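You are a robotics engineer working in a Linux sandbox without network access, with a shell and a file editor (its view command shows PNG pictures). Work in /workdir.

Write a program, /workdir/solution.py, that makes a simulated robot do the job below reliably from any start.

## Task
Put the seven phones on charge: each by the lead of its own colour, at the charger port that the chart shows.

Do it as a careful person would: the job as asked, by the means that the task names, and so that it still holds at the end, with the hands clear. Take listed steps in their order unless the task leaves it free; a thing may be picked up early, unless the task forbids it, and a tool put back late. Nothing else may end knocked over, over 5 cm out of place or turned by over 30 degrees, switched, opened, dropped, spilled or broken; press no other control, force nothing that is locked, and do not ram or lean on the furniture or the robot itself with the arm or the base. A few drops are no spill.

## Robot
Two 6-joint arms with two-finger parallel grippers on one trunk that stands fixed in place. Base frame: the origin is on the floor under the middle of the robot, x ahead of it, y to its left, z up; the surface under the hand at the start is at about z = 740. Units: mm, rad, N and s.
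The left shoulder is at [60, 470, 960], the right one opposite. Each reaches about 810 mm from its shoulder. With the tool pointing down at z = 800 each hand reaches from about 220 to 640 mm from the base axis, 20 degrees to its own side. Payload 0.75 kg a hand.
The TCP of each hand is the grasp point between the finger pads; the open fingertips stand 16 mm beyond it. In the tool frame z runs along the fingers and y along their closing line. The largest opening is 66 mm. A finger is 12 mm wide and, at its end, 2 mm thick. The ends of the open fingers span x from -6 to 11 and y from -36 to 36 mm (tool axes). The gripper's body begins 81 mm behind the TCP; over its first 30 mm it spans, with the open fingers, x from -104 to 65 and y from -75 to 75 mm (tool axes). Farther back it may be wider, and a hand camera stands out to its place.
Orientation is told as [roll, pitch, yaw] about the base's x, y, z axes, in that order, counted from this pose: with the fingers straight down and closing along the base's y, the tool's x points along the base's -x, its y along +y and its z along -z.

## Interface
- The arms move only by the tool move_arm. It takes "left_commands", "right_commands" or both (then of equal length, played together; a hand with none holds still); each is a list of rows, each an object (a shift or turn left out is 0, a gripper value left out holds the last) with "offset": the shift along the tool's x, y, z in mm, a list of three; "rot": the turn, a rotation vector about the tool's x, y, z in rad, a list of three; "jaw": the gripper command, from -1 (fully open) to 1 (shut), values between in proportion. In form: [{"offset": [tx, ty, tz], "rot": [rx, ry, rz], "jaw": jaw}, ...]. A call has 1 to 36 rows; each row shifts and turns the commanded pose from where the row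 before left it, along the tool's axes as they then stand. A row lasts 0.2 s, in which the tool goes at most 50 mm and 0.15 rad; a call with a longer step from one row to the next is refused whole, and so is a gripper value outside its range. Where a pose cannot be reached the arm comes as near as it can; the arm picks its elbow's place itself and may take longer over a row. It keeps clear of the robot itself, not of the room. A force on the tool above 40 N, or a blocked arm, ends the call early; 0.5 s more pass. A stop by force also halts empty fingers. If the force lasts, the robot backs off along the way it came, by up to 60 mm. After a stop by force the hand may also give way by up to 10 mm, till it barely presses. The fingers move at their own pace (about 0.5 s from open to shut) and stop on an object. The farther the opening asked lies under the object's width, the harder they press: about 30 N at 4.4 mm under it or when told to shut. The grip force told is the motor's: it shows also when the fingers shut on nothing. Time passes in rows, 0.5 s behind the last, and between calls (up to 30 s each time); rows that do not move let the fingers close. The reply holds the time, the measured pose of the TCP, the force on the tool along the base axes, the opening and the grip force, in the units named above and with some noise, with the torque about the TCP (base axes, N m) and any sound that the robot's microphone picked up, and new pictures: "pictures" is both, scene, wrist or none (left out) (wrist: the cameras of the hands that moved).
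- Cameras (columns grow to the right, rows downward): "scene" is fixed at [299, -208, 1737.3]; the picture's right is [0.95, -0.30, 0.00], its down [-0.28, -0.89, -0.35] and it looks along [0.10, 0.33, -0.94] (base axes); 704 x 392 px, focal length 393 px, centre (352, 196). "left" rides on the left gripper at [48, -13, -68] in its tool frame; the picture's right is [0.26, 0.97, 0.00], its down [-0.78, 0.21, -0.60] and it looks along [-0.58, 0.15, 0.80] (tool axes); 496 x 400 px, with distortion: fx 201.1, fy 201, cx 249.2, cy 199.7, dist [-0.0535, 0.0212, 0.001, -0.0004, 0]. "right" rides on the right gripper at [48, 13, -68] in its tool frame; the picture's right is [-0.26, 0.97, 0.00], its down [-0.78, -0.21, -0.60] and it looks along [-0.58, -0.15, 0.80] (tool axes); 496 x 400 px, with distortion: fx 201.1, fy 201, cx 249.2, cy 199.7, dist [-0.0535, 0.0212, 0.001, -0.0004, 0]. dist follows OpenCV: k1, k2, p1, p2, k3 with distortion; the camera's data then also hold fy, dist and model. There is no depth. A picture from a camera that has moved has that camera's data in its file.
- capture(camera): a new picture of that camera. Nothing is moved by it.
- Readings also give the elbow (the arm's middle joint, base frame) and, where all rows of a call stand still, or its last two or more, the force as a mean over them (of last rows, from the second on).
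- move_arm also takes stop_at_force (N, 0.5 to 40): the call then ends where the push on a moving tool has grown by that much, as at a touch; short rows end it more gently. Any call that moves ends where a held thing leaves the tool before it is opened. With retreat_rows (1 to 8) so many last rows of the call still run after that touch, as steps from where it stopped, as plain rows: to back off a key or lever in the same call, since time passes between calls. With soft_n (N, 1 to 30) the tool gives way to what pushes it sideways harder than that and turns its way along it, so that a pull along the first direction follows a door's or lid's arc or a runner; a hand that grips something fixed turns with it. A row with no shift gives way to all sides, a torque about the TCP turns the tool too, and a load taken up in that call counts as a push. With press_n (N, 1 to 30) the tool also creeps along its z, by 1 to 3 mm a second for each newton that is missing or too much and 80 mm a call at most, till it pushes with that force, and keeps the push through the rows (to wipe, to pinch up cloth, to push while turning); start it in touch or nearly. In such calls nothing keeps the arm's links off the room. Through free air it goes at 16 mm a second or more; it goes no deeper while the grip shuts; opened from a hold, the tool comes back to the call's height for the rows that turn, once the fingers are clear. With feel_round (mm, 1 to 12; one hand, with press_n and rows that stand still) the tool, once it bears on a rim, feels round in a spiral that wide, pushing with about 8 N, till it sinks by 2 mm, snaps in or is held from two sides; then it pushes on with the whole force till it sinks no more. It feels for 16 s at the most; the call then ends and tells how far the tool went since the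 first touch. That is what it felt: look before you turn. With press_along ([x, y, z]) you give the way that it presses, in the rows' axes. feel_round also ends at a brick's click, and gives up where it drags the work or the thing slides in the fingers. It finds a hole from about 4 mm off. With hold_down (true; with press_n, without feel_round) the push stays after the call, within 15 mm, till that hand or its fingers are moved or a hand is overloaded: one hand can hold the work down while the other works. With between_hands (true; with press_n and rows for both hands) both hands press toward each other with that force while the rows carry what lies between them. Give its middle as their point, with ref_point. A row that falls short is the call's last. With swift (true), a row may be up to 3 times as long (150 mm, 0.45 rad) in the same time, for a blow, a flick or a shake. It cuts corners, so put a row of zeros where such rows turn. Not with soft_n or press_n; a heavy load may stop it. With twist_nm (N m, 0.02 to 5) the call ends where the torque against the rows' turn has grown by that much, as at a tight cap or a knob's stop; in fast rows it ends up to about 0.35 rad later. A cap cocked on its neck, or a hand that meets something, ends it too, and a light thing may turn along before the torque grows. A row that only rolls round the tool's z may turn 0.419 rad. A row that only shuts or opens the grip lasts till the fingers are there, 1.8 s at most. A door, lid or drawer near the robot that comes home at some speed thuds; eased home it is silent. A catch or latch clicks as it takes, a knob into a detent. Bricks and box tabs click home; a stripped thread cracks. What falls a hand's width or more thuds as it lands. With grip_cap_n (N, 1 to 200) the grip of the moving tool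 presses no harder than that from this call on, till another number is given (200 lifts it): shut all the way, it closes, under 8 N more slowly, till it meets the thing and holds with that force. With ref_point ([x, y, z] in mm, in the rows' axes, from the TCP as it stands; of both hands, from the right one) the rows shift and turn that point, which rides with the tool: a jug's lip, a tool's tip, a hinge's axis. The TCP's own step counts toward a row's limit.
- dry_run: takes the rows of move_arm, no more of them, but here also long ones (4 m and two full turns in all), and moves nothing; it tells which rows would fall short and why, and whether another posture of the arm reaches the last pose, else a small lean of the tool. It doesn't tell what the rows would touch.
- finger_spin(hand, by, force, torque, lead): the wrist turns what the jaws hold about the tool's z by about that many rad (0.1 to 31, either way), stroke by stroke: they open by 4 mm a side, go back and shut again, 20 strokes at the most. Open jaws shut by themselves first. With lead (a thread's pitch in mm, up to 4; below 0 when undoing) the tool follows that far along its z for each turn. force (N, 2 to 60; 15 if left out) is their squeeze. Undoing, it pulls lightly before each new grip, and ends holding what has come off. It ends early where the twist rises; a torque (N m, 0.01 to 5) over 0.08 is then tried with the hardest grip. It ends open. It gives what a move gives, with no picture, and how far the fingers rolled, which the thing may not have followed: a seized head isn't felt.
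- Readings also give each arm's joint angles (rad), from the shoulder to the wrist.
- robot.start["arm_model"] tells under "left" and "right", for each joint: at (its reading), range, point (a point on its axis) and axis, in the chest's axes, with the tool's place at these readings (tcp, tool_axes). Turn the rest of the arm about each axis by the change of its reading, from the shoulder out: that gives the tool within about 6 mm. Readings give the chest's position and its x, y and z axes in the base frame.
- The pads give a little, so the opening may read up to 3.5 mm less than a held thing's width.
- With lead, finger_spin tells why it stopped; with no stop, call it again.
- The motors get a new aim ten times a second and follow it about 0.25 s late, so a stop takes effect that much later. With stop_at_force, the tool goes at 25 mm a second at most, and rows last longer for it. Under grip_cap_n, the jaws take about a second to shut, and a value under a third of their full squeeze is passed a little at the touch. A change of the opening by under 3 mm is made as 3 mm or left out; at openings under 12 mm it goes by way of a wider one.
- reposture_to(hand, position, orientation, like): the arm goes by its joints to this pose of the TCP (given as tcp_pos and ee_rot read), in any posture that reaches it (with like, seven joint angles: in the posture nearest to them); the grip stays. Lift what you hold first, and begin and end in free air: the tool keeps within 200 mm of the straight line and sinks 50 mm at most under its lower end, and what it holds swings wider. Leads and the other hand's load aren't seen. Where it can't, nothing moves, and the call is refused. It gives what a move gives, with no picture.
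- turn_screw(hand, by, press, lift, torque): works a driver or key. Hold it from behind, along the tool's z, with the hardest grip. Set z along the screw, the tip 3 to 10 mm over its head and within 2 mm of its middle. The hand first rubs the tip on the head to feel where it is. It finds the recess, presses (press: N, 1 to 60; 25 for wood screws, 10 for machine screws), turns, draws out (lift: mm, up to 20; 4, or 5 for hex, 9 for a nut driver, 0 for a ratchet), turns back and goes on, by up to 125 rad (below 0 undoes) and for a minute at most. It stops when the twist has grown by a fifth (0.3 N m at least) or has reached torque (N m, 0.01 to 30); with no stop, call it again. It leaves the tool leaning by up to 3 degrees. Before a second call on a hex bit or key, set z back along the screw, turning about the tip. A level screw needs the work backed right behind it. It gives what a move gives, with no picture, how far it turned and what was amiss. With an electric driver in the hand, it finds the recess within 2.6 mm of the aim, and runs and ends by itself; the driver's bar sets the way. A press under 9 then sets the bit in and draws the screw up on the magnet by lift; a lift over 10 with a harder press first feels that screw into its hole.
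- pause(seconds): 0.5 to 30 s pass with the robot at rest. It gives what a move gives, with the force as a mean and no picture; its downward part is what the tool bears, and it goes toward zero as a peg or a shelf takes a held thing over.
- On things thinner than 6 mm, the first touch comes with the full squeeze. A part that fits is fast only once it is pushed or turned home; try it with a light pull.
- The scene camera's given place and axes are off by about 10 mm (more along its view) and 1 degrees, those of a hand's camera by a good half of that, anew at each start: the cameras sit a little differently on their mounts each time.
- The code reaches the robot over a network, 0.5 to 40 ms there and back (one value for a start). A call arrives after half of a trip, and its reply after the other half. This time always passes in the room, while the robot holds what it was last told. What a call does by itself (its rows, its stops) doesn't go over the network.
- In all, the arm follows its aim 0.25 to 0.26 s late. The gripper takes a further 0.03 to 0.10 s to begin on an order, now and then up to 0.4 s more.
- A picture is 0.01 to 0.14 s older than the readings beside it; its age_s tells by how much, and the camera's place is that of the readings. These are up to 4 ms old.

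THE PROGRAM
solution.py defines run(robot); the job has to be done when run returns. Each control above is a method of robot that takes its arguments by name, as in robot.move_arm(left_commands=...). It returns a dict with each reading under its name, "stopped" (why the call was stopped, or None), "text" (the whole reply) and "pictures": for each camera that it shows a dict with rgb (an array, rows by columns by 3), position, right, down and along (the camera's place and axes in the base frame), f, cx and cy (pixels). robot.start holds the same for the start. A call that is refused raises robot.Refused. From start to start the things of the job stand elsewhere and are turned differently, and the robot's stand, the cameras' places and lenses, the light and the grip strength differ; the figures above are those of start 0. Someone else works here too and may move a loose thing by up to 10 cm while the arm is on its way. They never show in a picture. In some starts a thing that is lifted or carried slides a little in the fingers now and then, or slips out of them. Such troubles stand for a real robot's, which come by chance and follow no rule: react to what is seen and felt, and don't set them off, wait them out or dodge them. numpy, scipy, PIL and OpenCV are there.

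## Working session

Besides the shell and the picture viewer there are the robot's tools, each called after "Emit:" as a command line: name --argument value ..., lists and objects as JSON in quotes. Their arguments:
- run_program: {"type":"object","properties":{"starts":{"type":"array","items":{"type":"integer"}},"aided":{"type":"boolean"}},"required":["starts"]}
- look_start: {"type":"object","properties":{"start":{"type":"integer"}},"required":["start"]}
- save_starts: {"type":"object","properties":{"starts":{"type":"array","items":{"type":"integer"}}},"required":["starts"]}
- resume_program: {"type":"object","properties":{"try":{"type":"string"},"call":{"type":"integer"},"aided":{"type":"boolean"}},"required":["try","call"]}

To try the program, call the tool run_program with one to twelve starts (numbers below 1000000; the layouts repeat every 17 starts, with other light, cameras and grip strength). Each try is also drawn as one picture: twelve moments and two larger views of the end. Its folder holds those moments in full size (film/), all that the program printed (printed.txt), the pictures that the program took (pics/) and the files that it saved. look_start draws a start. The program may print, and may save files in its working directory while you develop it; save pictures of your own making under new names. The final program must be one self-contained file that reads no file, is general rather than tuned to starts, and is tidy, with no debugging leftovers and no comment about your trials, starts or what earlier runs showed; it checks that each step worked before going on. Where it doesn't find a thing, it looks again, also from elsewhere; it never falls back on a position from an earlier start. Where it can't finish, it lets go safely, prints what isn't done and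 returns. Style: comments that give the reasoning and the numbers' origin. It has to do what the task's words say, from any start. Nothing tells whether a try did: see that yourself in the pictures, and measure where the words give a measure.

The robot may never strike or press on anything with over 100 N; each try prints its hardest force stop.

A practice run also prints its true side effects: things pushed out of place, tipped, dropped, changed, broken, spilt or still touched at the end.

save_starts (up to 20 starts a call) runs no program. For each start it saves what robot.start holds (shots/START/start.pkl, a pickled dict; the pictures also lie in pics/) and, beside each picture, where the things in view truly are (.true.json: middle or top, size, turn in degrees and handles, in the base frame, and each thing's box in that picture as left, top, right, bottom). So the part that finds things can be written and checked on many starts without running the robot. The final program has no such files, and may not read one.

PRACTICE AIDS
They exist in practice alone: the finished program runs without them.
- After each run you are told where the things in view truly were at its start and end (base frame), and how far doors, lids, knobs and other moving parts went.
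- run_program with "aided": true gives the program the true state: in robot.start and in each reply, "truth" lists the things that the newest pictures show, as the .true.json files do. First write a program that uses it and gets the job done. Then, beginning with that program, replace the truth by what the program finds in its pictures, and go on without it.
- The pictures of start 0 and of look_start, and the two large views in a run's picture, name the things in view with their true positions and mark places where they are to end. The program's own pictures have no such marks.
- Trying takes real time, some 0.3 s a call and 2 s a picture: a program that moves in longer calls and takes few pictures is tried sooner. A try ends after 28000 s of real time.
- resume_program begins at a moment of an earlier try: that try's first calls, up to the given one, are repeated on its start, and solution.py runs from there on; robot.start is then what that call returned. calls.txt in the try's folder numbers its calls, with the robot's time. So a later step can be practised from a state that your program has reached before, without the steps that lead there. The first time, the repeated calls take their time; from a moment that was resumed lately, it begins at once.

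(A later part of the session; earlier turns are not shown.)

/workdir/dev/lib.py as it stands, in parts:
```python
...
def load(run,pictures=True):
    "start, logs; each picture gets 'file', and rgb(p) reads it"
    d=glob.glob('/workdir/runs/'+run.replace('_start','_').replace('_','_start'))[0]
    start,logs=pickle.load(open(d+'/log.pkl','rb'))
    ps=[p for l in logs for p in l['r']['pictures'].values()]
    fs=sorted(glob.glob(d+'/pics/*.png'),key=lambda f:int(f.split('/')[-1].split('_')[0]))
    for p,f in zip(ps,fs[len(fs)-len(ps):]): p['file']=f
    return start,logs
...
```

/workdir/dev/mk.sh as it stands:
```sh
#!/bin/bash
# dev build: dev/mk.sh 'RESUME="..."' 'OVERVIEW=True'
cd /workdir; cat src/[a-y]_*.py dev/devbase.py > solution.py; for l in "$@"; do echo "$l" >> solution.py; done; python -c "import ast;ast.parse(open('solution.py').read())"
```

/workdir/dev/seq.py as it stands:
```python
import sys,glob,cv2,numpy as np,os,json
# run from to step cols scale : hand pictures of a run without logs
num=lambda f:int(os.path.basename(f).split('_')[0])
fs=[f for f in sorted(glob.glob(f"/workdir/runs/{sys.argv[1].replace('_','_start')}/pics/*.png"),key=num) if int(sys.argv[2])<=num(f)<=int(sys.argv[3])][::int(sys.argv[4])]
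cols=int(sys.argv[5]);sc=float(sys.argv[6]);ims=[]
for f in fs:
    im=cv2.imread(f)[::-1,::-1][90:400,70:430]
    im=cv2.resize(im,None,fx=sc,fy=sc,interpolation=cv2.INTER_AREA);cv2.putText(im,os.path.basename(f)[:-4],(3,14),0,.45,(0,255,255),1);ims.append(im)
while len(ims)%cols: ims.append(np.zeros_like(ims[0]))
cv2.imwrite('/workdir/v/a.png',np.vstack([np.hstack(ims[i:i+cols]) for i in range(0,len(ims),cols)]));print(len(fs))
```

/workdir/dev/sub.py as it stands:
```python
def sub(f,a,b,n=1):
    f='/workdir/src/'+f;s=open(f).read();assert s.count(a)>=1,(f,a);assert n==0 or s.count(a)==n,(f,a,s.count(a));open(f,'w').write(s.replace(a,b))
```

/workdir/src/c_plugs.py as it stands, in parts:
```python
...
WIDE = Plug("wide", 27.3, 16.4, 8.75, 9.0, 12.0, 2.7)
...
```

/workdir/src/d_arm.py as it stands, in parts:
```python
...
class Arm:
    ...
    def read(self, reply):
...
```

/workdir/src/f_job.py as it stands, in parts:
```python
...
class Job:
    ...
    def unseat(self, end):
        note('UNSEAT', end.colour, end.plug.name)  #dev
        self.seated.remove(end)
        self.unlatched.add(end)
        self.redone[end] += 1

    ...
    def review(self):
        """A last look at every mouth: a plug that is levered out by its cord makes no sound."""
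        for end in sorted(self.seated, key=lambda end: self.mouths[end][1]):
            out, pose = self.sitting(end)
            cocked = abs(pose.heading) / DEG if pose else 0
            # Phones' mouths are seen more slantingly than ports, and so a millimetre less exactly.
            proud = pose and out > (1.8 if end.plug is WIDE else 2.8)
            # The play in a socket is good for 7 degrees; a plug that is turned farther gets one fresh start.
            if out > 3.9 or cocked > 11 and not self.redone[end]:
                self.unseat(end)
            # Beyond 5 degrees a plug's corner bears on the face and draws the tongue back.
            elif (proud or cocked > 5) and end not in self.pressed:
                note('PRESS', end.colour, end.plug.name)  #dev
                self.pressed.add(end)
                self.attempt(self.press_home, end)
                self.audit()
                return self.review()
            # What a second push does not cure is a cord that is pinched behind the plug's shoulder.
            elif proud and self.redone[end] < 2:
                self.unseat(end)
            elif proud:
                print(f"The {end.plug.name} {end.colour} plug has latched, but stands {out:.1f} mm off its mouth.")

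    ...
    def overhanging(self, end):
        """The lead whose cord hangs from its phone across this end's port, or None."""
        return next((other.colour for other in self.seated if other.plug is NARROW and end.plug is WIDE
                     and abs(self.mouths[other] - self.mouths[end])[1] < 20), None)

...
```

```bash
cd /workdir; grep -v "down\|gap\|feel" runs/045_start223/notes.txt | cut -c1-150 | tail -60; python dev/seq.py 045_223 0 9999 1 8 0.6
```

```text
#3 mount right [-3.99 -1.38  3.43 -0.05  0.12  0.19]
#5   cal [-0.33 -0.58  0.56  0.24 -0.04  0.04]
#6   cal [ 0.22  0.36  0.35  0.12 -0.06  0.04]
#7   cal [ 0.15  0.16  0.17  0.02  0.16 -0.09]
#8   cal [ 0.67  0.02  0.08 -0.01  0.11 -0.08]
#9   cal [0. 0. 0. 0. 0. 0.]
#10 [512.58  86.73 740.34  -0.29  -0.07   0.03   0.06  -0.94  -0.13  -3.36  -0.05   0.09  -0.15   0.01  -0.13  -0.04   0.    -0.     0.    -0.     0. 
#13 mount left [-5.06 -3.7   1.69 -0.43  0.22  0.83]
#15   cal [ 0.2  -0.18 -0.18 -0.01 -0.02  0.01]
#16   cal [-0.06 -0.5  -0.54 -0.18  0.03  0.01]
#17   cal [ 0.09 -0.09 -0.4  -0.05  0.22  0.05]
#18   cal [-0.03  0.17  0.32  0.1  -0.08  0.05]
#19   cal [0. 0. 0. 0. 0. 0.]
#20 [506.37  89.92 739.23   0.03   0.01   0.09  -0.04  -0.36   1.14  -2.32  -0.33   0.11  -0.05   0.11  -0.16   0.02  -0.     0.     0.     0.    -0. 
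#20 chart {'red': 2, 'white': 1, 'green': 5, 'yellow': 3, 'blue': 4, 'purple': 7, 'orange': 6} {'red': 0, 'white': 1, 'green': 2, 'yellow': 3, 'blue':
#20 ===== survey 5.30
#22   sitting orange narrow 0.97 [ 0.16 -0.05 -0.26 -0.32  0.34 -0.94] None
#23   sitting purple narrow 0.94 [-0.82  0.11  0.27 -0.07  2.19  1.46] None
#24   sitting purple wide 0.84 [-0.73  0.05  0.15 -1.04  2.18 -1.  ] None
#25   sitting orange wide 0.80 [-0.62 -0.02  0.2  -0.39  0.05  1.55] None
#26   sitting blue narrow 0.94 [-1.77  0.07  0.15 -0.89  0.75  1.15] None
#28   sitting green wide 0.90 [-0.6  -0.2  -0.03  0.91  0.31 -0.98] None
#29   sitting blue wide 0.96 [-2.64 -0.52  0.01 -0.31  0.1   3.39] None
#29 PRESS blue wide
#29   grip (14 0.27 left 30.00 15 0.00)
#38   shut 15.90 28.30 [ 1.13 -0.28  1.09  1.06 -1.27 -0.04]
#39   push 2.00 [ 8.44 -0.02  0.07] [-3.6  2.6  2.9] False False
#40   push 4.00 [ 8.53  0.08 -0.03] [-6.4  2.1  2.6] False False
#41   push 6.00 [ 8.63  0.08 -0.03] [-6.5  0.9  2.6] False False
#42   push 8.00 [ 8.63  0.18 -0.04] [-12.1   4.4   3.1] False False
#43   push 10.00 [ 8.64  0.26 -0.04] [-15.    5.6   3.5] False False
#44   push 12.00 [ 8.79  0.31 -0.09] [-22.5  10.5   4.5] False False
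#45   push 14.00 [ 8.79  0.33 -0.19] [-20.2   6.3   3.7] False False
#46   push 16.00 [ 8.88  0.43 -0.18] [-20.7   6.3   4.3] False False
#47   push 18.00 [ 9.14  0.5  -0.44] [-23.7   5.1   4.4] False False
#48   push 20.00 [ 9.25  0.6  -0.45] [-28.5  10.3   2.8] False False
#49   push 22.00 [ 9.64  0.51 -0.46] [-31.1  11.5   4.1] False False
#50   push 30.00 [10.43 -0.36 -0.26] [ 3.2 -4.9  1.5] False True
#51   relaxed [10.56 -0.45 -0.6 ] [-1.6  1.1  9. ] False
#56   sitting orange narrow 0.96 [ 0.17 -0.18 -0.26  0.13 -0.01 -1.39] None
#57   sitting purple narrow 0.94 [-1.03  0.1   0.36  0.23  1.91  1.51] None
#58   sitting purple wide 0.87 [-0.6   0.07 -0.05 -1.02  0.88 -1.24] None
#59   sitting orange wide 0.85 [-0.63 -0.06  0.26 -0.22 -0.01  1.64] None
#60   sitting blue narrow 0.94 [-1.93  0.03  0.2  -0.66  0.97  1.85] None
#62   sitting green wide 0.94 [-0.57 -0.15 -0.21  0.68  1.94 -0.62] None
#63   sitting blue wide 0.82 [-1.64 -0.37 -0.24 -0.47 -0.88  5.21] None
#64   sitting yellow narrow 1.00 [-1.64 -0.08  0.87  0.11  2.18 -0.35] None
#65   sitting yellow wide 0.93 [-0.62 -0.17 -0.02 -0.03 -0.57 -1.05] None
#66   sitting green narrow 0.88 [-0.71  0.15  0.32 -0.22  1.5  -0.11] None
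#67   sitting red wide 0.61 [-0.58 -0.37  0.28  0.15  0.29 -0.66] None
#68   sitting white wide 0.94 [-0.73 -0.12  0.45  0.23  3.27 -0.28] None
#69   sitting white narrow 0.79 [-0.68 -0.21  0.41  1.11  2.35 -0.61] None
#70   sitting red narrow 0.86 [-0.93 -0.15  0.11 -0.26  0.2   1.  ] None
41
```

View /workdir/v/a.png

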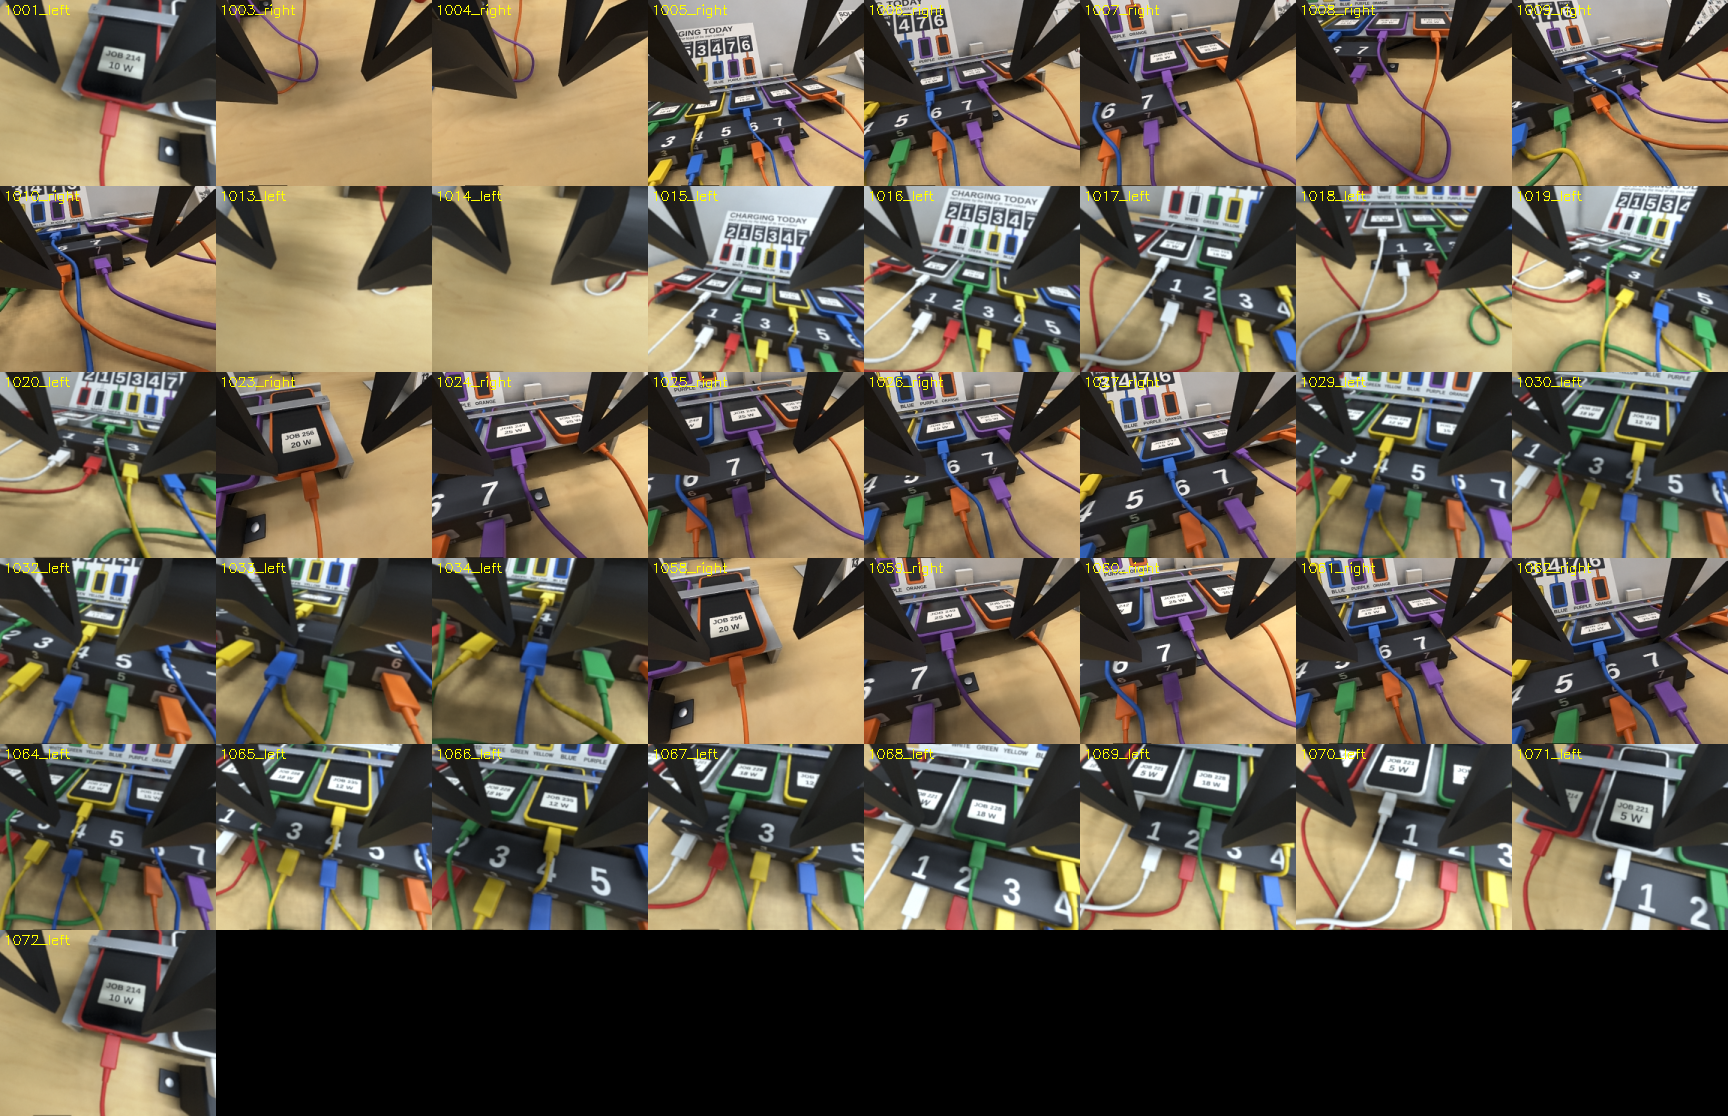

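```bash
cd /workdir; python - <<'E'
import pickle,numpy as np
np.set_printoptions(suppress=True,precision=2,linewidth=200)
R=pickle.load(open('/workdir/v/rev3_0.pkl','rb'))+pickle.load(open('/workdir/v/rev3_1.pkl','rb'))
H=np.array([0,.07,.15,.15,.25,.25,.25,.25])
for kind in('wide','narrow'):
    o=[]
    for r in R:
        if r[3]!=kind: continue
        k=np.argmax(np.array(r[4])-H)
        if r[4][k]>.6: o.append((-r[5][k][0],abs(r[5][k][5]),k,r[0][4:],r[1],r[2]))
    a=np.array([x[:2] for x in o]);print(kind,len(o),np.percentile(a,[5,50,90,97],axis=0).T)
    for x in sorted(o)[-7:]: print('  ','%.2f %.2f'%x[:2],*x[2:])
    print()
    for x in sorted(o,key=lambda x:x[1])[-7:]: print('  ','%.2f %.2f'%x[:2],*x[2:])
E
```

```text
wide 147 [[0.13 0.57 0.82 0.97]
 [0.06 0.76 2.26 3.13]]
   0.92 1.89 0 start213 921_left white
   0.95 0.69 0 start211 858_left blue
   0.98 0.01 0 start216 812_left orange
   0.99 1.52 0 start209 869_left red
   1.04 1.80 0 start210 948_left green
   1.16 1.42 1 start207 1135_right purple
   2.62 3.27 0 start223 992_left blue

   0.68 3.09 0 start211 854_right orange
   0.46 3.10 0 start222 749_right orange
   0.76 3.14 0 start221 781_right orange
   2.62 3.27 0 start223 992_left blue
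   0.74 3.47 0 start205 797_right orange
   0.60 4.11 0 start204 1448_right orange
   0.70 4.80 0 start210 945_right orange
narrow 173 [[-0.04  0.74  1.66  2.33]
 [ 0.08  0.67  1.89  5.07]]
   2.31 6.90 0 start211 855_right blue
   2.33 1.66 0 start209 862_right blue
   2.36 1.72 0 start220 1196_right blue
   2.68 1.11 0 start222 750_right blue
   5.05 11.58 5 start220 1208_left red
   5.36 12.98 5 start220 1207_left red
   5.70 13.06 6 start220 1209_left red

   2.20 4.05 0 start226 855_right blue
   1.70 5.26 0 start204 1454_left yellow
   1.20 6.56 0 start213 919_left green
   2.31 6.90 0 start211 855_right blue
   5.05 11.58 5 start220 1208_left red
   5.36 12.98 5 start220 1207_left red
   5.70 13.06 6 start220 1209_left red
```

```bash
cd /workdir; python - <<'E'
exec(open('dev/sub.py').read())
sub('f_job.py','''            proud = pose and out > (1.8 if end.plug is WIDE else 2.8)
            # The play in a socket is good for 7 degrees; a plug that is turned farther gets one fresh start.
            if out > 3.9 or cocked > 11 and not self.redone[end]:
''','''            proud = pose and out > (1.45 if end.plug is WIDE else 2.8)
            # No push cures a cord that is caught behind the plug's shoulder.
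            pinching = proud and (end in self.pressed or self.overhanging(end))
            # The play in a socket is good for 7 degrees; a plug that is turned farther gets one fresh start.
            if out > 3.9 or pinching and self.redone[end] < 2 or cocked > 11 and not self.redone[end]:
''')
sub('f_job.py','''            # What a second push does not cure is a cord that is pinched behind the plug's shoulder.
            elif proud and self.redone[end] < 2:
                self.unseat(end)
''','')
E
dev/mk.sh 'def _w(job,w=Job.work):' '    if not job.seated:' '        job.seated=set(job.mouths);job.arms[0].snaps=14' '        for e in job.mouths: job.seen[e]=Pose(p=job.mouths[e])' '    w(job)' 'Job.work=_w'
```

```text
(no output)
```

Emit:
resume_program --try "043_start223" --call 932

```text
start 223: the program ran to its end; ended at 2360 s after 401 calls; force stops 5, the hardest at 40 N; side effects: none; picture: runs/046_start223/film.png
truly, at the start (base frame, mm): red lead middle [339.0, 298.0, 742.0]; wide red plug middle [449.0, 303.0, 744.0], turned -99.0 degrees; narrow red plug middle [440.0, 258.0, 744.0], turned -99.0 degrees; white lead middle [412.0, 377.0, 742.0]; wide white plug middle [485.0, 460.0, 744.0], turned -54.0 degrees; narrow white plug middle [511.0, 422.0, 744.0], turned -54.0 degrees; green lead middle [379.0, 160.0, 743.0]; wide green plug middle [488.0, 155.0, 744.0], turned -104.0 degrees; narrow green plug middle [475.0, 111.0, 744.0], turned -102.0 degrees; yellow lead middle [286.0, 169.0, 743.0]; wide yellow plug middle [395.0, 201.0, 744.0], turned -84.0 degrees; narrow yellow plug middle [390.0, 155.0, 744.0], turned -85.0 degrees; blue lead middle [305.0, -130.0, 742.0]; wide blue plug middle [401.0, -78.0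, 744.0], turned -74.0 degrees; narrow blue plug middle [412.0, -123.0, 744.0], turned -74.0 degrees; purple lead middle [295.0, -28.0, 742.0]
truly, at the end (base frame, mm): red lead middle [448.0, 275.0, 762.0]; wide red plug middle [500.0, 182.0, 760.0], turned -91.0 degrees; narrow red plug middle [550.0, 342.0, 796.0], turned -89.0 degrees; white lead middle [442.0, 281.0, 764.0]; wide white plug middle [500.0, 228.0, 760.0], turned -90.0 degrees; narrow white plug middle [550.0, 258.0, 795.0], turned -90.0 degrees; green lead middle [440.0, 131.0, 757.0]; wide green plug middle [500.0, 44.0, 760.0], turned -91.0 degrees; narrow green plug middle [550.0, 174.0, 795.0], turned -91.0 degrees; yellow lead middle [429.0, 99.0, 767.0]; wide yellow plug middle [500.0, 136.0, 760.0], turned -90.0 degrees; narrow yellow plug middle [550.0, 90.0, 795.0], turned -91.0 degrees; blue lead middle [435.0, 15.0, 758.0]; wide blue plug middle [500.0, 90.0, 760.0], turned -91.0 degrees; narrow blue plug middle [550.0, 6.0, 795.0], turned -91.0 degrees; purple lead middle [438.0, -105.0, 765.0]
The wide blue plug: the plug does not go in.
The wide blue plug: the plug cannot be made out between the fingers.
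All seven phones are on charge.
```

```bash
cd /workdir; grep -v "down\|gap\|feel\|  cal\|locate" runs/046_start223/notes.txt | awk '/push/{p=$0;next} {if(p){print p;p=""};print}' | cut -c1-150 | sed -n 12,150p; ls runs/046_start223/pics | grep png | sort -n | tr '\n' ' ' | sed 's/.png//g;s/_left/l/g;s/_right/r/g'
```

```text
#28   sitting green wide 0.95 [-0.56 -0.19 -0.13  0.93  0.92 -0.91] None
#29   sitting blue wide 0.90 [-2.62 -0.33 -0.1  -0.07 -0.52  4.02] None
#29 UNSEAT blue wide
#30   sitting yellow narrow 0.99 [-1.39 -0.1   0.6  -0.16  2.71 -0.56] None
#31   sitting yellow wide 0.93 [-0.54 -0.08 -0.09 -0.55 -0.71 -0.55] None
#32   sitting green narrow 0.90 [-0.61  0.18  0.17  0.09  0.57 -0.02] None
#33   sitting red wide 0.76 [-0.47 -0.48  0.25  0.17 -0.62 -0.63] None
#34   sitting white wide 0.97 [-0.52 -0.04 -0.48 -0.04  4.39 -0.31] None
#35   sitting white narrow 0.70 [-0.4  -0.19 -0.12 -0.18 -0.31 -0.14] None
#36   sitting red narrow 0.93 [-0.78 -0.14 -0.03 -0.02  1.15  0.87] None
#36 order blue 0 []
#36 ===== blue wide 14.15
#37   sitting blue wide 0.95 [-2.64 -0.45 -0.12 -0.3   0.42  3.57] None
#37   grip (14 0.27 left 30.00 15 0.00)
#39   aim 0.90 73 [ 0.35  0.13  0.24 -0.76 -3.12 -0.51] [-2.29 -0.33 20.28] roll -1.23
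#40   aim 0.73 60 [ 0.03 -0.11  0.03  0.48  0.01 -0.4 ] [-2.26 -0.44 20.31] roll -0.74
#45   shut 15.90 28.10 [ 0.44 -0.27  0.21  0.81 -1.46  0.24]
#46   pull 4 [-0.1  -0.13 -0.01] [ 6.3 -5.3  2. ] False
#47   pull 7 [-0.19 -0.16  0.05] [ 9.  -5.8  1.4] False
#48   pull 10 [-0.24 -0.26  0.09] [13.9 -6.1  0.2] False
#49   pull 13 [-0.41 -0.11  0.22] [16.3 -5.8 -0.4] False
#50   pull 16 [-30.81 -19.17  -5.39] [ 1.9 -1.6  2.1] True
#53   below yellow -24.00 2
#56   measure 0.82 42 [-0.97  0.24  0.52  0.53  1.27  0.34] 15.90
#57   measure 0.90 46 [-0.14  0.1   0.34  0.27 -0.49  0.16] 15.90
#68   push 8.00 [-2.76 -4.56 -0.21] [-15.8   5.1   2.8] False False
#69   relaxed [-3.98 -6.08 -0.68] [ 1.5 -4.7  0.1] False
#69   MISSED
#70   measure 0.94 47 [-0.18 -0.21 -0.04 -0.29  0.31 -0.55] 15.90
#71   measure 0.88 45 [ 0.41  0.19 -0.1   0.18 -0.43  0.09] 15.90
#84   push 8.00 [-2.08  2.31 -2.42] [-21.2  12.4   4.1] False False
#85   relaxed [-3.36 -0.82 -2.88] [-2.9 -1.4  0.7] False
#85   MISSED
#86   measure 0.96 48 [ 0.09 -0.06 -0.11  0.09  0.12 -0.62] 15.90
#87   measure 0.84 43 [-0.1   0.1   0.06  0.55 -0.37 -0.26] 15.90
#106   push 36.00 [ 3.49 -3.34 -3.22] [ 3.8 -5.6 -1. ] False True
#107   relaxed [ 2.59 -3.58 -6.17] [-1.7  0.7  1.4] False
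#107   MISSED
#108   measure 0.93 52 [-5.88 -0.38  2.56  0.07 -5.3   0.6 ] 15.90
#109   measure 0.96 53 [ 2.26  0.31 -1.03  0.21 -3.06 -0.4 ] 15.90
#129   push 24.00 [ 0.74 -4.57 -1.83] [-0.2  0.4  0.3] False True
#130   relaxed [ 0.75 -3.75 -4.47] [ 3.1 -7.2  1.8] False
#130   MISSED
#131   measure 0.88 49 [-0.77  0.22  0.54  0.27 -3.31 -1.12] 15.90
#132   measure 0.91 51 [-0.11  0.3   0.19  0.46  0.6  -0.05] 15.90
#151   push 34.00 [-0.99 -4.53 -1.57] [ 2.8 -2.9  0.5] False True
#152   relaxed [ -0.3    3.71 -10.96] [ 7.9 -8.8 -3.5] False
#152   MISSED
#153   measure 0.83 48 [-1.3   0.2   1.23 -0.   -6.8  -0.18] 15.90
#154   measure 0.93 54 [ 0.37  0.53 -1.48 -0.5   3.04  0.53] 15.90
#172   push 32.00 [-2.07 -1.81 -1.78] [ 4.  -4.2 -0.1] False True
#173   relaxed [ -4.17   1.21 -11.03] [ 7.9 -8.7 -5.1] False
#173   MISSED
#174   measure 0.90 52 [-0.33  0.4   0.25 -0.24 -0.31 -0.13] 15.90
#175   measure 0.90 52 [ 0.15  0.42 -0.12 -0.19 -0.15 -0.2 ] 15.90
#195   push 36.00 [ 2.12 -1.97 -4.59] [ 7.2 -7.3 -3.3] False True
#196   relaxed [ 0.48  0.66 -7.9 ] [ 8.2 -9.3 -3.3] False
#196   MISSED
#197 TROUBLE the plug does not go in
#201 ===== blue wide 22.35
#202   sitting blue wide 0.26 [-2.81 -1.34 -0.05  0.47  0.48 21.73] None
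#203   sitting blue wide 0.16 [-0.6  -0.98  0.03 -0.1   0.   -0.16] None
#204   sitting blue wide 0.27 [-0.76  0.75 -0.01  0.14 -0.38  0.99] None
#205   find [-53.65   0.     0.  ] wide 0.93 0.93 [-37.35  32.51   3.45] 26.25
#205   hemmed 66 0
#207   drag 6.98 wide [-37.35  32.51   3.45] 26.25 [-64.22  -1.81   4.38] [-77.87  -1.81   3.53] left 30.00 15
#209   aim 1.00 81 [-0.39 -0.23  1.49  4.39 -0.54 -0.1 ] [-37.73  32.28   4.94] roll 0.63
#210   aim 0.98 80 [ 0.67  0.39 -0.52  0.6  -1.39 -0.88] [-37.06  32.68   4.42] roll 0.57
#215   shut 15.90 27.40 [-0.32  0.49  1.02 -0.51 -0.91  0.45]
#220 ===== blue wide 28.23
#221   find [-77.87  -1.81   0.  ] wide 0.89 0.89 [-51.74  23.83   3.88] 26.22
#221   hemmed 89 0
#223   drag 7.75 wide [-51.74  23.83   3.88] 26.22 [-65.86  75.75   4.38] [-79.51  75.75   4.05] left 35.00 18
#225   aim 0.89 72 [ 0.34  0.3   0.4   3.15 -0.69 -0.42] [-51.4   24.13   4.28] roll -0.23
#226   aim 0.81 66 [ 2.24  1.87 -1.67 -1.37 -0.05 -0.56] [-49.15  26.     2.61] roll -1.49
#231   shut 15.90 28.50 [-0.55  0.5   1.3  -0.72 -1.4   0.48]
#236 ===== blue wide 31.97
#237   find [-79.51  75.75   0.  ] wide 0.67 0.67 [-65.66  74.57   3.77] 39.97
#237   find [-79.51  75.75   0.  ] wide 0.50 0.50 [-67.1   74.73   6.82] 32.01
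#238   find [-70.   0.   0.] wide 0.75 0.75 [-66.1   74.73   3.85] 37.37
#239   grip (14 24.42 left 30.00 21 0.00)
#241   aim 0.85 69 [-0.07 -0.18  0.79 -1.21  2.46  0.86] [-66.17  74.55   4.64] roll -0.54
#242   aim 0.80 65 [-0.27  0.21  0.03 -0.38 -0.    0.31] [-66.44  74.76   4.67] roll -0.84
#246   SIDESTEP 3 44.66 22.70
#252   shut 15.90 27.60 [ 4.95 -6.4   1.35 -0.96 -1.2  -0.52]
#254   below yellow -24.00 0
#257   measure 0.81 39 [ 1.94 -0.    0.72  0.4   1.42  0.78] 15.90
#258   measure 0.25 12 [-3.34 -0.11  1.19 -0.04  0.61 -0.25] 15.90
#258 TROUBLE the plug cannot be made out between the fingers
#258   place [-160.      0.      4.38] 1.54 1.54
#259   lay flat 78.00 [-160.      0.      4.38] 0.00 0.00
#267   sitting blue narrow 0.93 [-2.89 -0.37  0.75  1.16  1.75  7.62] None
#268   sitting yellow narrow 0.28 [-3.44 -0.49 -0.05 -0.28 -0.36  1.71] None
#269   sitting yellow narrow 0.21 [-8.59  0.11 -0.28 -0.34 -1.85 -0.47] None
#270   sitting yellow narrow 0.21 [ 1.03 -0.42  0.04  0.4  -0.23  2.04] None
#270 UNSEAT yellow narrow
#270 ===== blue wide 38.83
#271   find [-173.65    0.      0.  ] wide 0.98 0.98 [-145.09   22.92    4.54] 36.74
#271   hemmed 7 0
#271   grip (14 1.38 left 40.00 15 0.00)
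#273   aim 1.00 81 [ 0.6   0.26  0.59 -0.34 -4.82  0.06] [-144.48   23.18    5.13] roll -5.47
#274   aim 0.68 55 [ 1.38  2.38 -1.22  1.29 -2.54 -0.06] [-143.1    25.56    3.91] roll -5.96
#279   shut 15.90 28.00 [ 0.56 -0.68  1.49 -0.74 -1.07 -0.11]
#282   measure 0.75 42 [-3.22  0.03  1.71  0.49  4.63 -0.61] 15.90
#283   measure 0.95 53 [ 0.18  0.07 -0.04  0.32 -0.13 -0.66] 15.90
#302   push 18.00 [ 9.27  0.46 -0.61] [-35.3  14.3  10.7] True False
#303   relaxed [ 8.7  -0.24 -0.46] [-8.3  3.4  8.6] True
#306 ===== survey 41.69
#315 beneath pinned
#315 order yellow 0 []
#315 ===== yellow narrow 45.01
#317   sitting yellow narrow 0.16 [ 0.78 -0.51  0.07  0.19 -0.18  0.09] None
#318   sitting yellow narrow 0.35 [ -5.74   1.78  -0.36   0.18  -2.14 -24.44] None
#319   sitting yellow narrow 0.24 [ 0.63  1.51  0.36  0.22 -0.43 -2.34] None
#320   find [36.85  0.    0.  ] narrow 0.97 0.97 [32.71  6.92 46.67] -24.65
#320   hemmed 4 0
#320   grip (14 6.39 left 30.00 15 0.00)
#322   aim 1.00 67 [-0.26 -0.    0.38  1.01  0.22  0.05] [32.45  6.92 47.05] roll -0.10
#323   aim 1.00 67 [-1.    0.3   0.65  0.13 -0.29  0.37] [31.45  7.22 47.7 ] roll 0.13
#328   shut 11.90 28.70 [ 0.4  -0.08  0.77 -0.84 -1.01 -0.12]
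#331   measure 0.95 37 [ 2.01  0.03 -0.96 -0.07 -3.1  -0.08] 11.90
#332   measure 1.00 39 [ 0.56  0.09 -0.08 -0.22 -1.04 -0.5 ] 11.90
#349   push 16.00 [ 7.17  0.94 -1.1 ] [-29.7  12.1   4.6] True False
#350   relaxed [ 6.69  0.26 -0.91] [-2.  -1.1  3.9] True
#353 ===== survey 49.72
#355   sitting orange narrow 1.00 [ 0.09  0.02 -0.32  0.11 -1.07 -1.47] None
#356   sitting purple narrow 0.96 [-0.96  0.11  0.29 -0.15  2.29  1.45] None
#357   sitting purple wide 0.93 [-0.67  0.33  0.05  0.62  1.06 -0.84] None
#358   sitting orange wide 0.96 [-0.48 -0.    0.2   0.54 -1.23  1.94] None
#359   sitting blue narrow 1.00 [-1.67 -0.51  0.21  0.25  0.91  7.12] None
#359 PRESS blue narrow
#359   grip (8.32 8.11 left 40.00 18 0.00)
#369   shut 11.90 27.90 [-0.55  0.46  0.36 -0.07 -0.26  0.34]
#376   push 14.00 [ 6.75  0.04 -0.43] [-4.9  6.7  0. ] False True
#377   relaxed [ 7.28 -0.12 -0.62] [ 2.  -5.1  6.3] False
#382   sitting orange narrow 0.97 [ 0.02 -0.06 -0.27 -0.03 -0.71 -1.65] None
#383   sitting purple narrow 0.88 [-1.05  0.04  0.35  0.21  1.69  1.14] None
#384   sitting purple wide 0.91 [-0.62  0.07 -0.07  0.37  0.49 -1.52] None
#385   sitting orange wide 0.88 [-0.67  0.08  0.29  0.44 -0.12  2.08] None
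1001l 1003r 1004r 1005r 1006r 1007r 1008r 1009r 1010r 1013l 1014l 1015l 1016l 1017l 1018l 1019l 1020l 1023r 1024r 1025r 1026r 1027r 1029l 1030l 1031l 1032l 1033l 1034l 1035l 1036l 1038l 1039l 1041l 1042l 1055l 1058l 1059l 1072l 1073l 1088l 1089l 1111l 1112l 1134l 1135l 1156l 1157l 1177l 1178l 1201l 1206l 1207l 1208l 1209l 1210l 1211l 1213l 1214l 1225l 1226l 1227l 1229l 1230l 1241l 1242l 1243l 1245l 1246l 1259l 1262l 1263l 1272l 1273l 1274l 1275l 1276l 1278l 1279l 1287l 1288l 1312l 1313l 1314l 1316l 1317l 1318l 1320r 1321r 1323l 1324l 1325l 1326l 1328l 1329l 1337l 1338l 1361r 1362r 1363r 1364r 1365r 1368l 1369l 1370l 1389r 1390r 1391r 1392r 1393r 1395l 1396l 1397l 1398l 1399l 1400l 1401l 1402l 1403l 1404l 1405l 1406l 1407l 
```

```bash
cd /workdir; python - <<'E'
import cv2,numpy as np
ims=[]
for n in [1042,1055,1058,1059,1072,1089,1112,1201,1206,1259,1262,1263]:
    im=cv2.imread(f'runs/046_start223/pics/{n}_left.png')[::-1,::-1][120:400,110:390]
    im=cv2.resize(im,None,fx=1.5,fy=1.5,interpolation=cv2.INTER_CUBIC);cv2.putText(im,str(n),(3,14),0,.5,(0,255,255),1);ims.append(im)
cv2.imwrite('v/a.png',np.vstack([np.hstack(ims[i:i+4]) for i in (0,4,8)]))
E
```

```text
(no output)
```

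View /workdir/v/a.png

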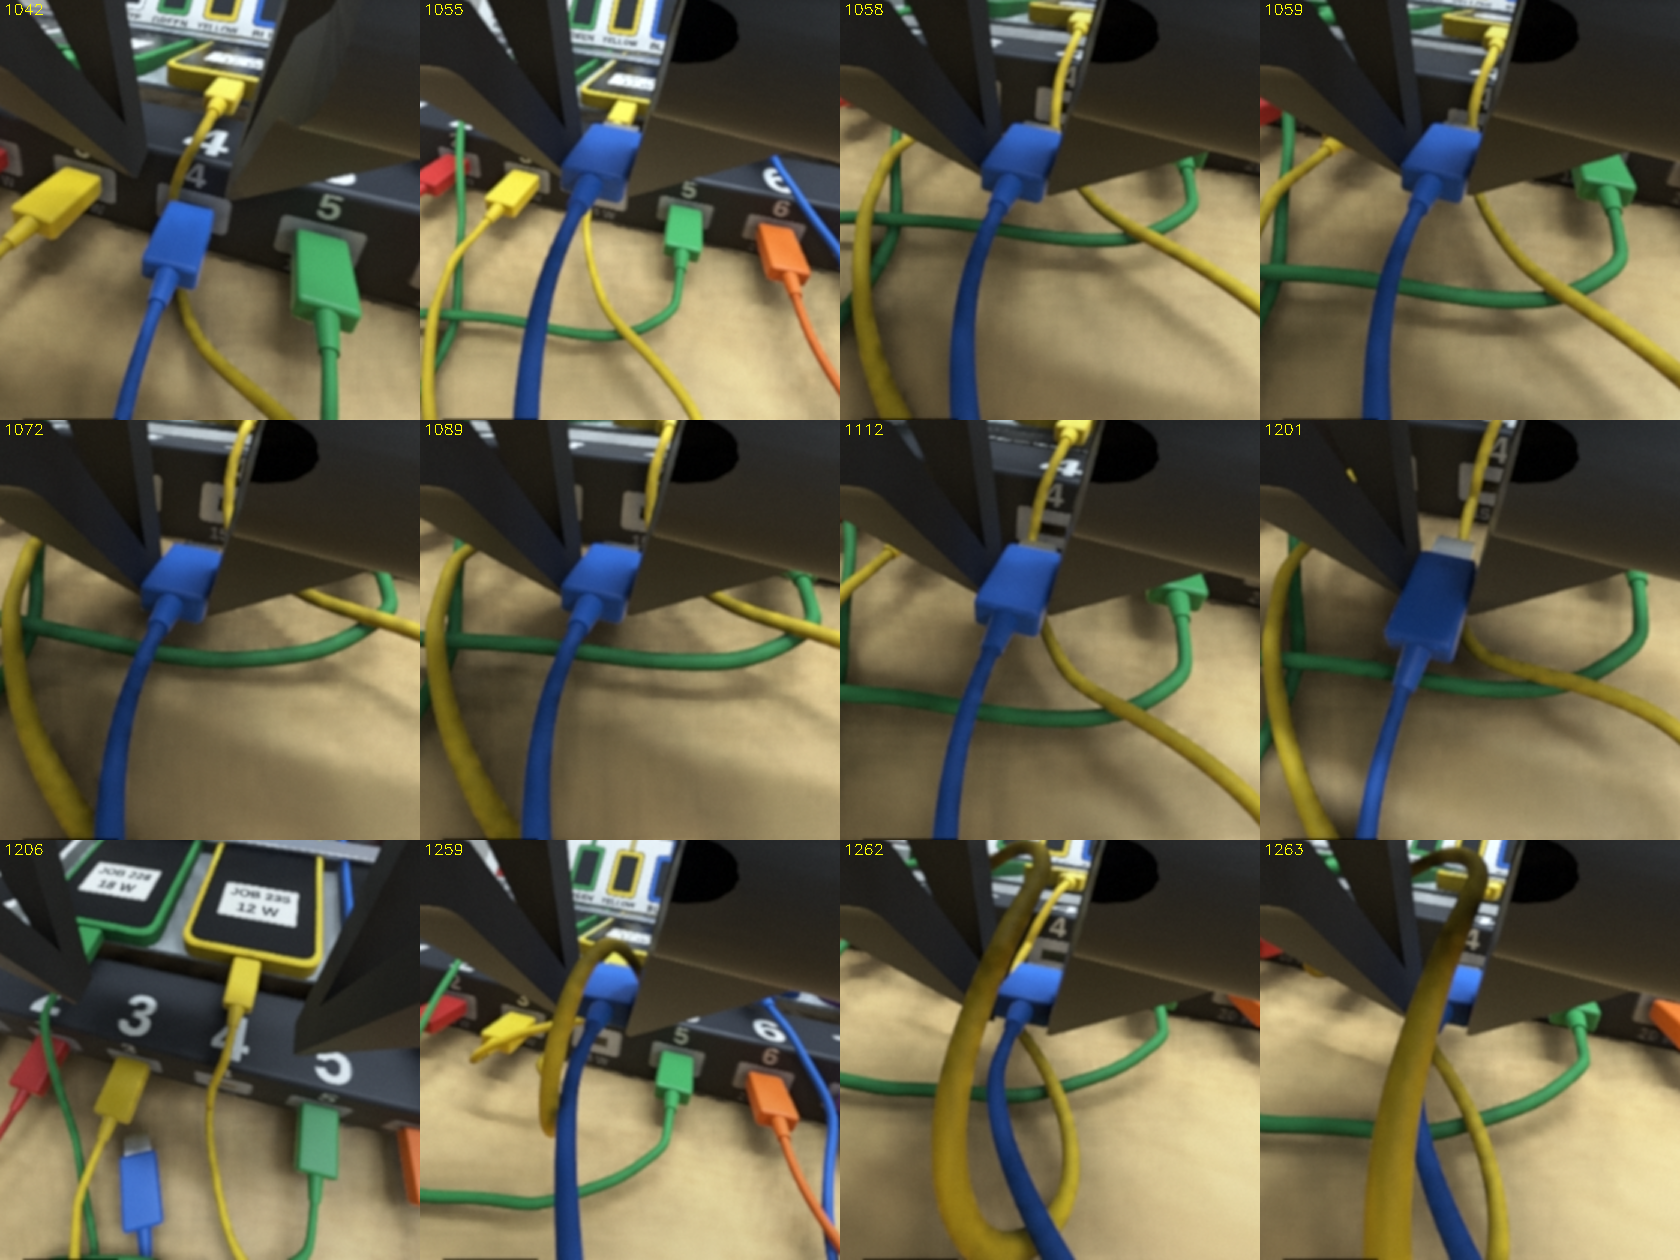

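```bash
cd /workdir; ls runs/043_start223/pics | grep png | sort -n | awk -F_ '$1>615 && $1<690' | tr '\n' ' '; python - <<'E'
import cv2,numpy as np,glob
ims=[]
for n in [626,627,631,635,646,647]:
    f=glob.glob(f'runs/043_start223/pics/{n}_*.png')
    if not f: continue
    im=cv2.imread(f[0])[::-1,::-1][100:400,80:400]
    im=cv2.resize(im,None,fx=1.7,fy=1.7,interpolation=cv2.INTER_CUBIC);cv2.putText(im,str(n),(3,14),0,.5,(0,255,255),1);ims.append(im)
while len(ims)<6: ims.append(0*ims[0])
cv2.imwrite('v/a.png',np.vstack([np.hstack(ims[i:i+3]) for i in (0,3)]))
E
```

```text
622_left.png 623_left.png 624_left.png 625_left.png 626_left.png 627_left.png 629_right.png 630_right.png 631_right.png 634_left.png 635_left.png 645_left.png 646_left.png 672_right.png 676_left.png 677_left.png 685_left.png 686_left.png 
```

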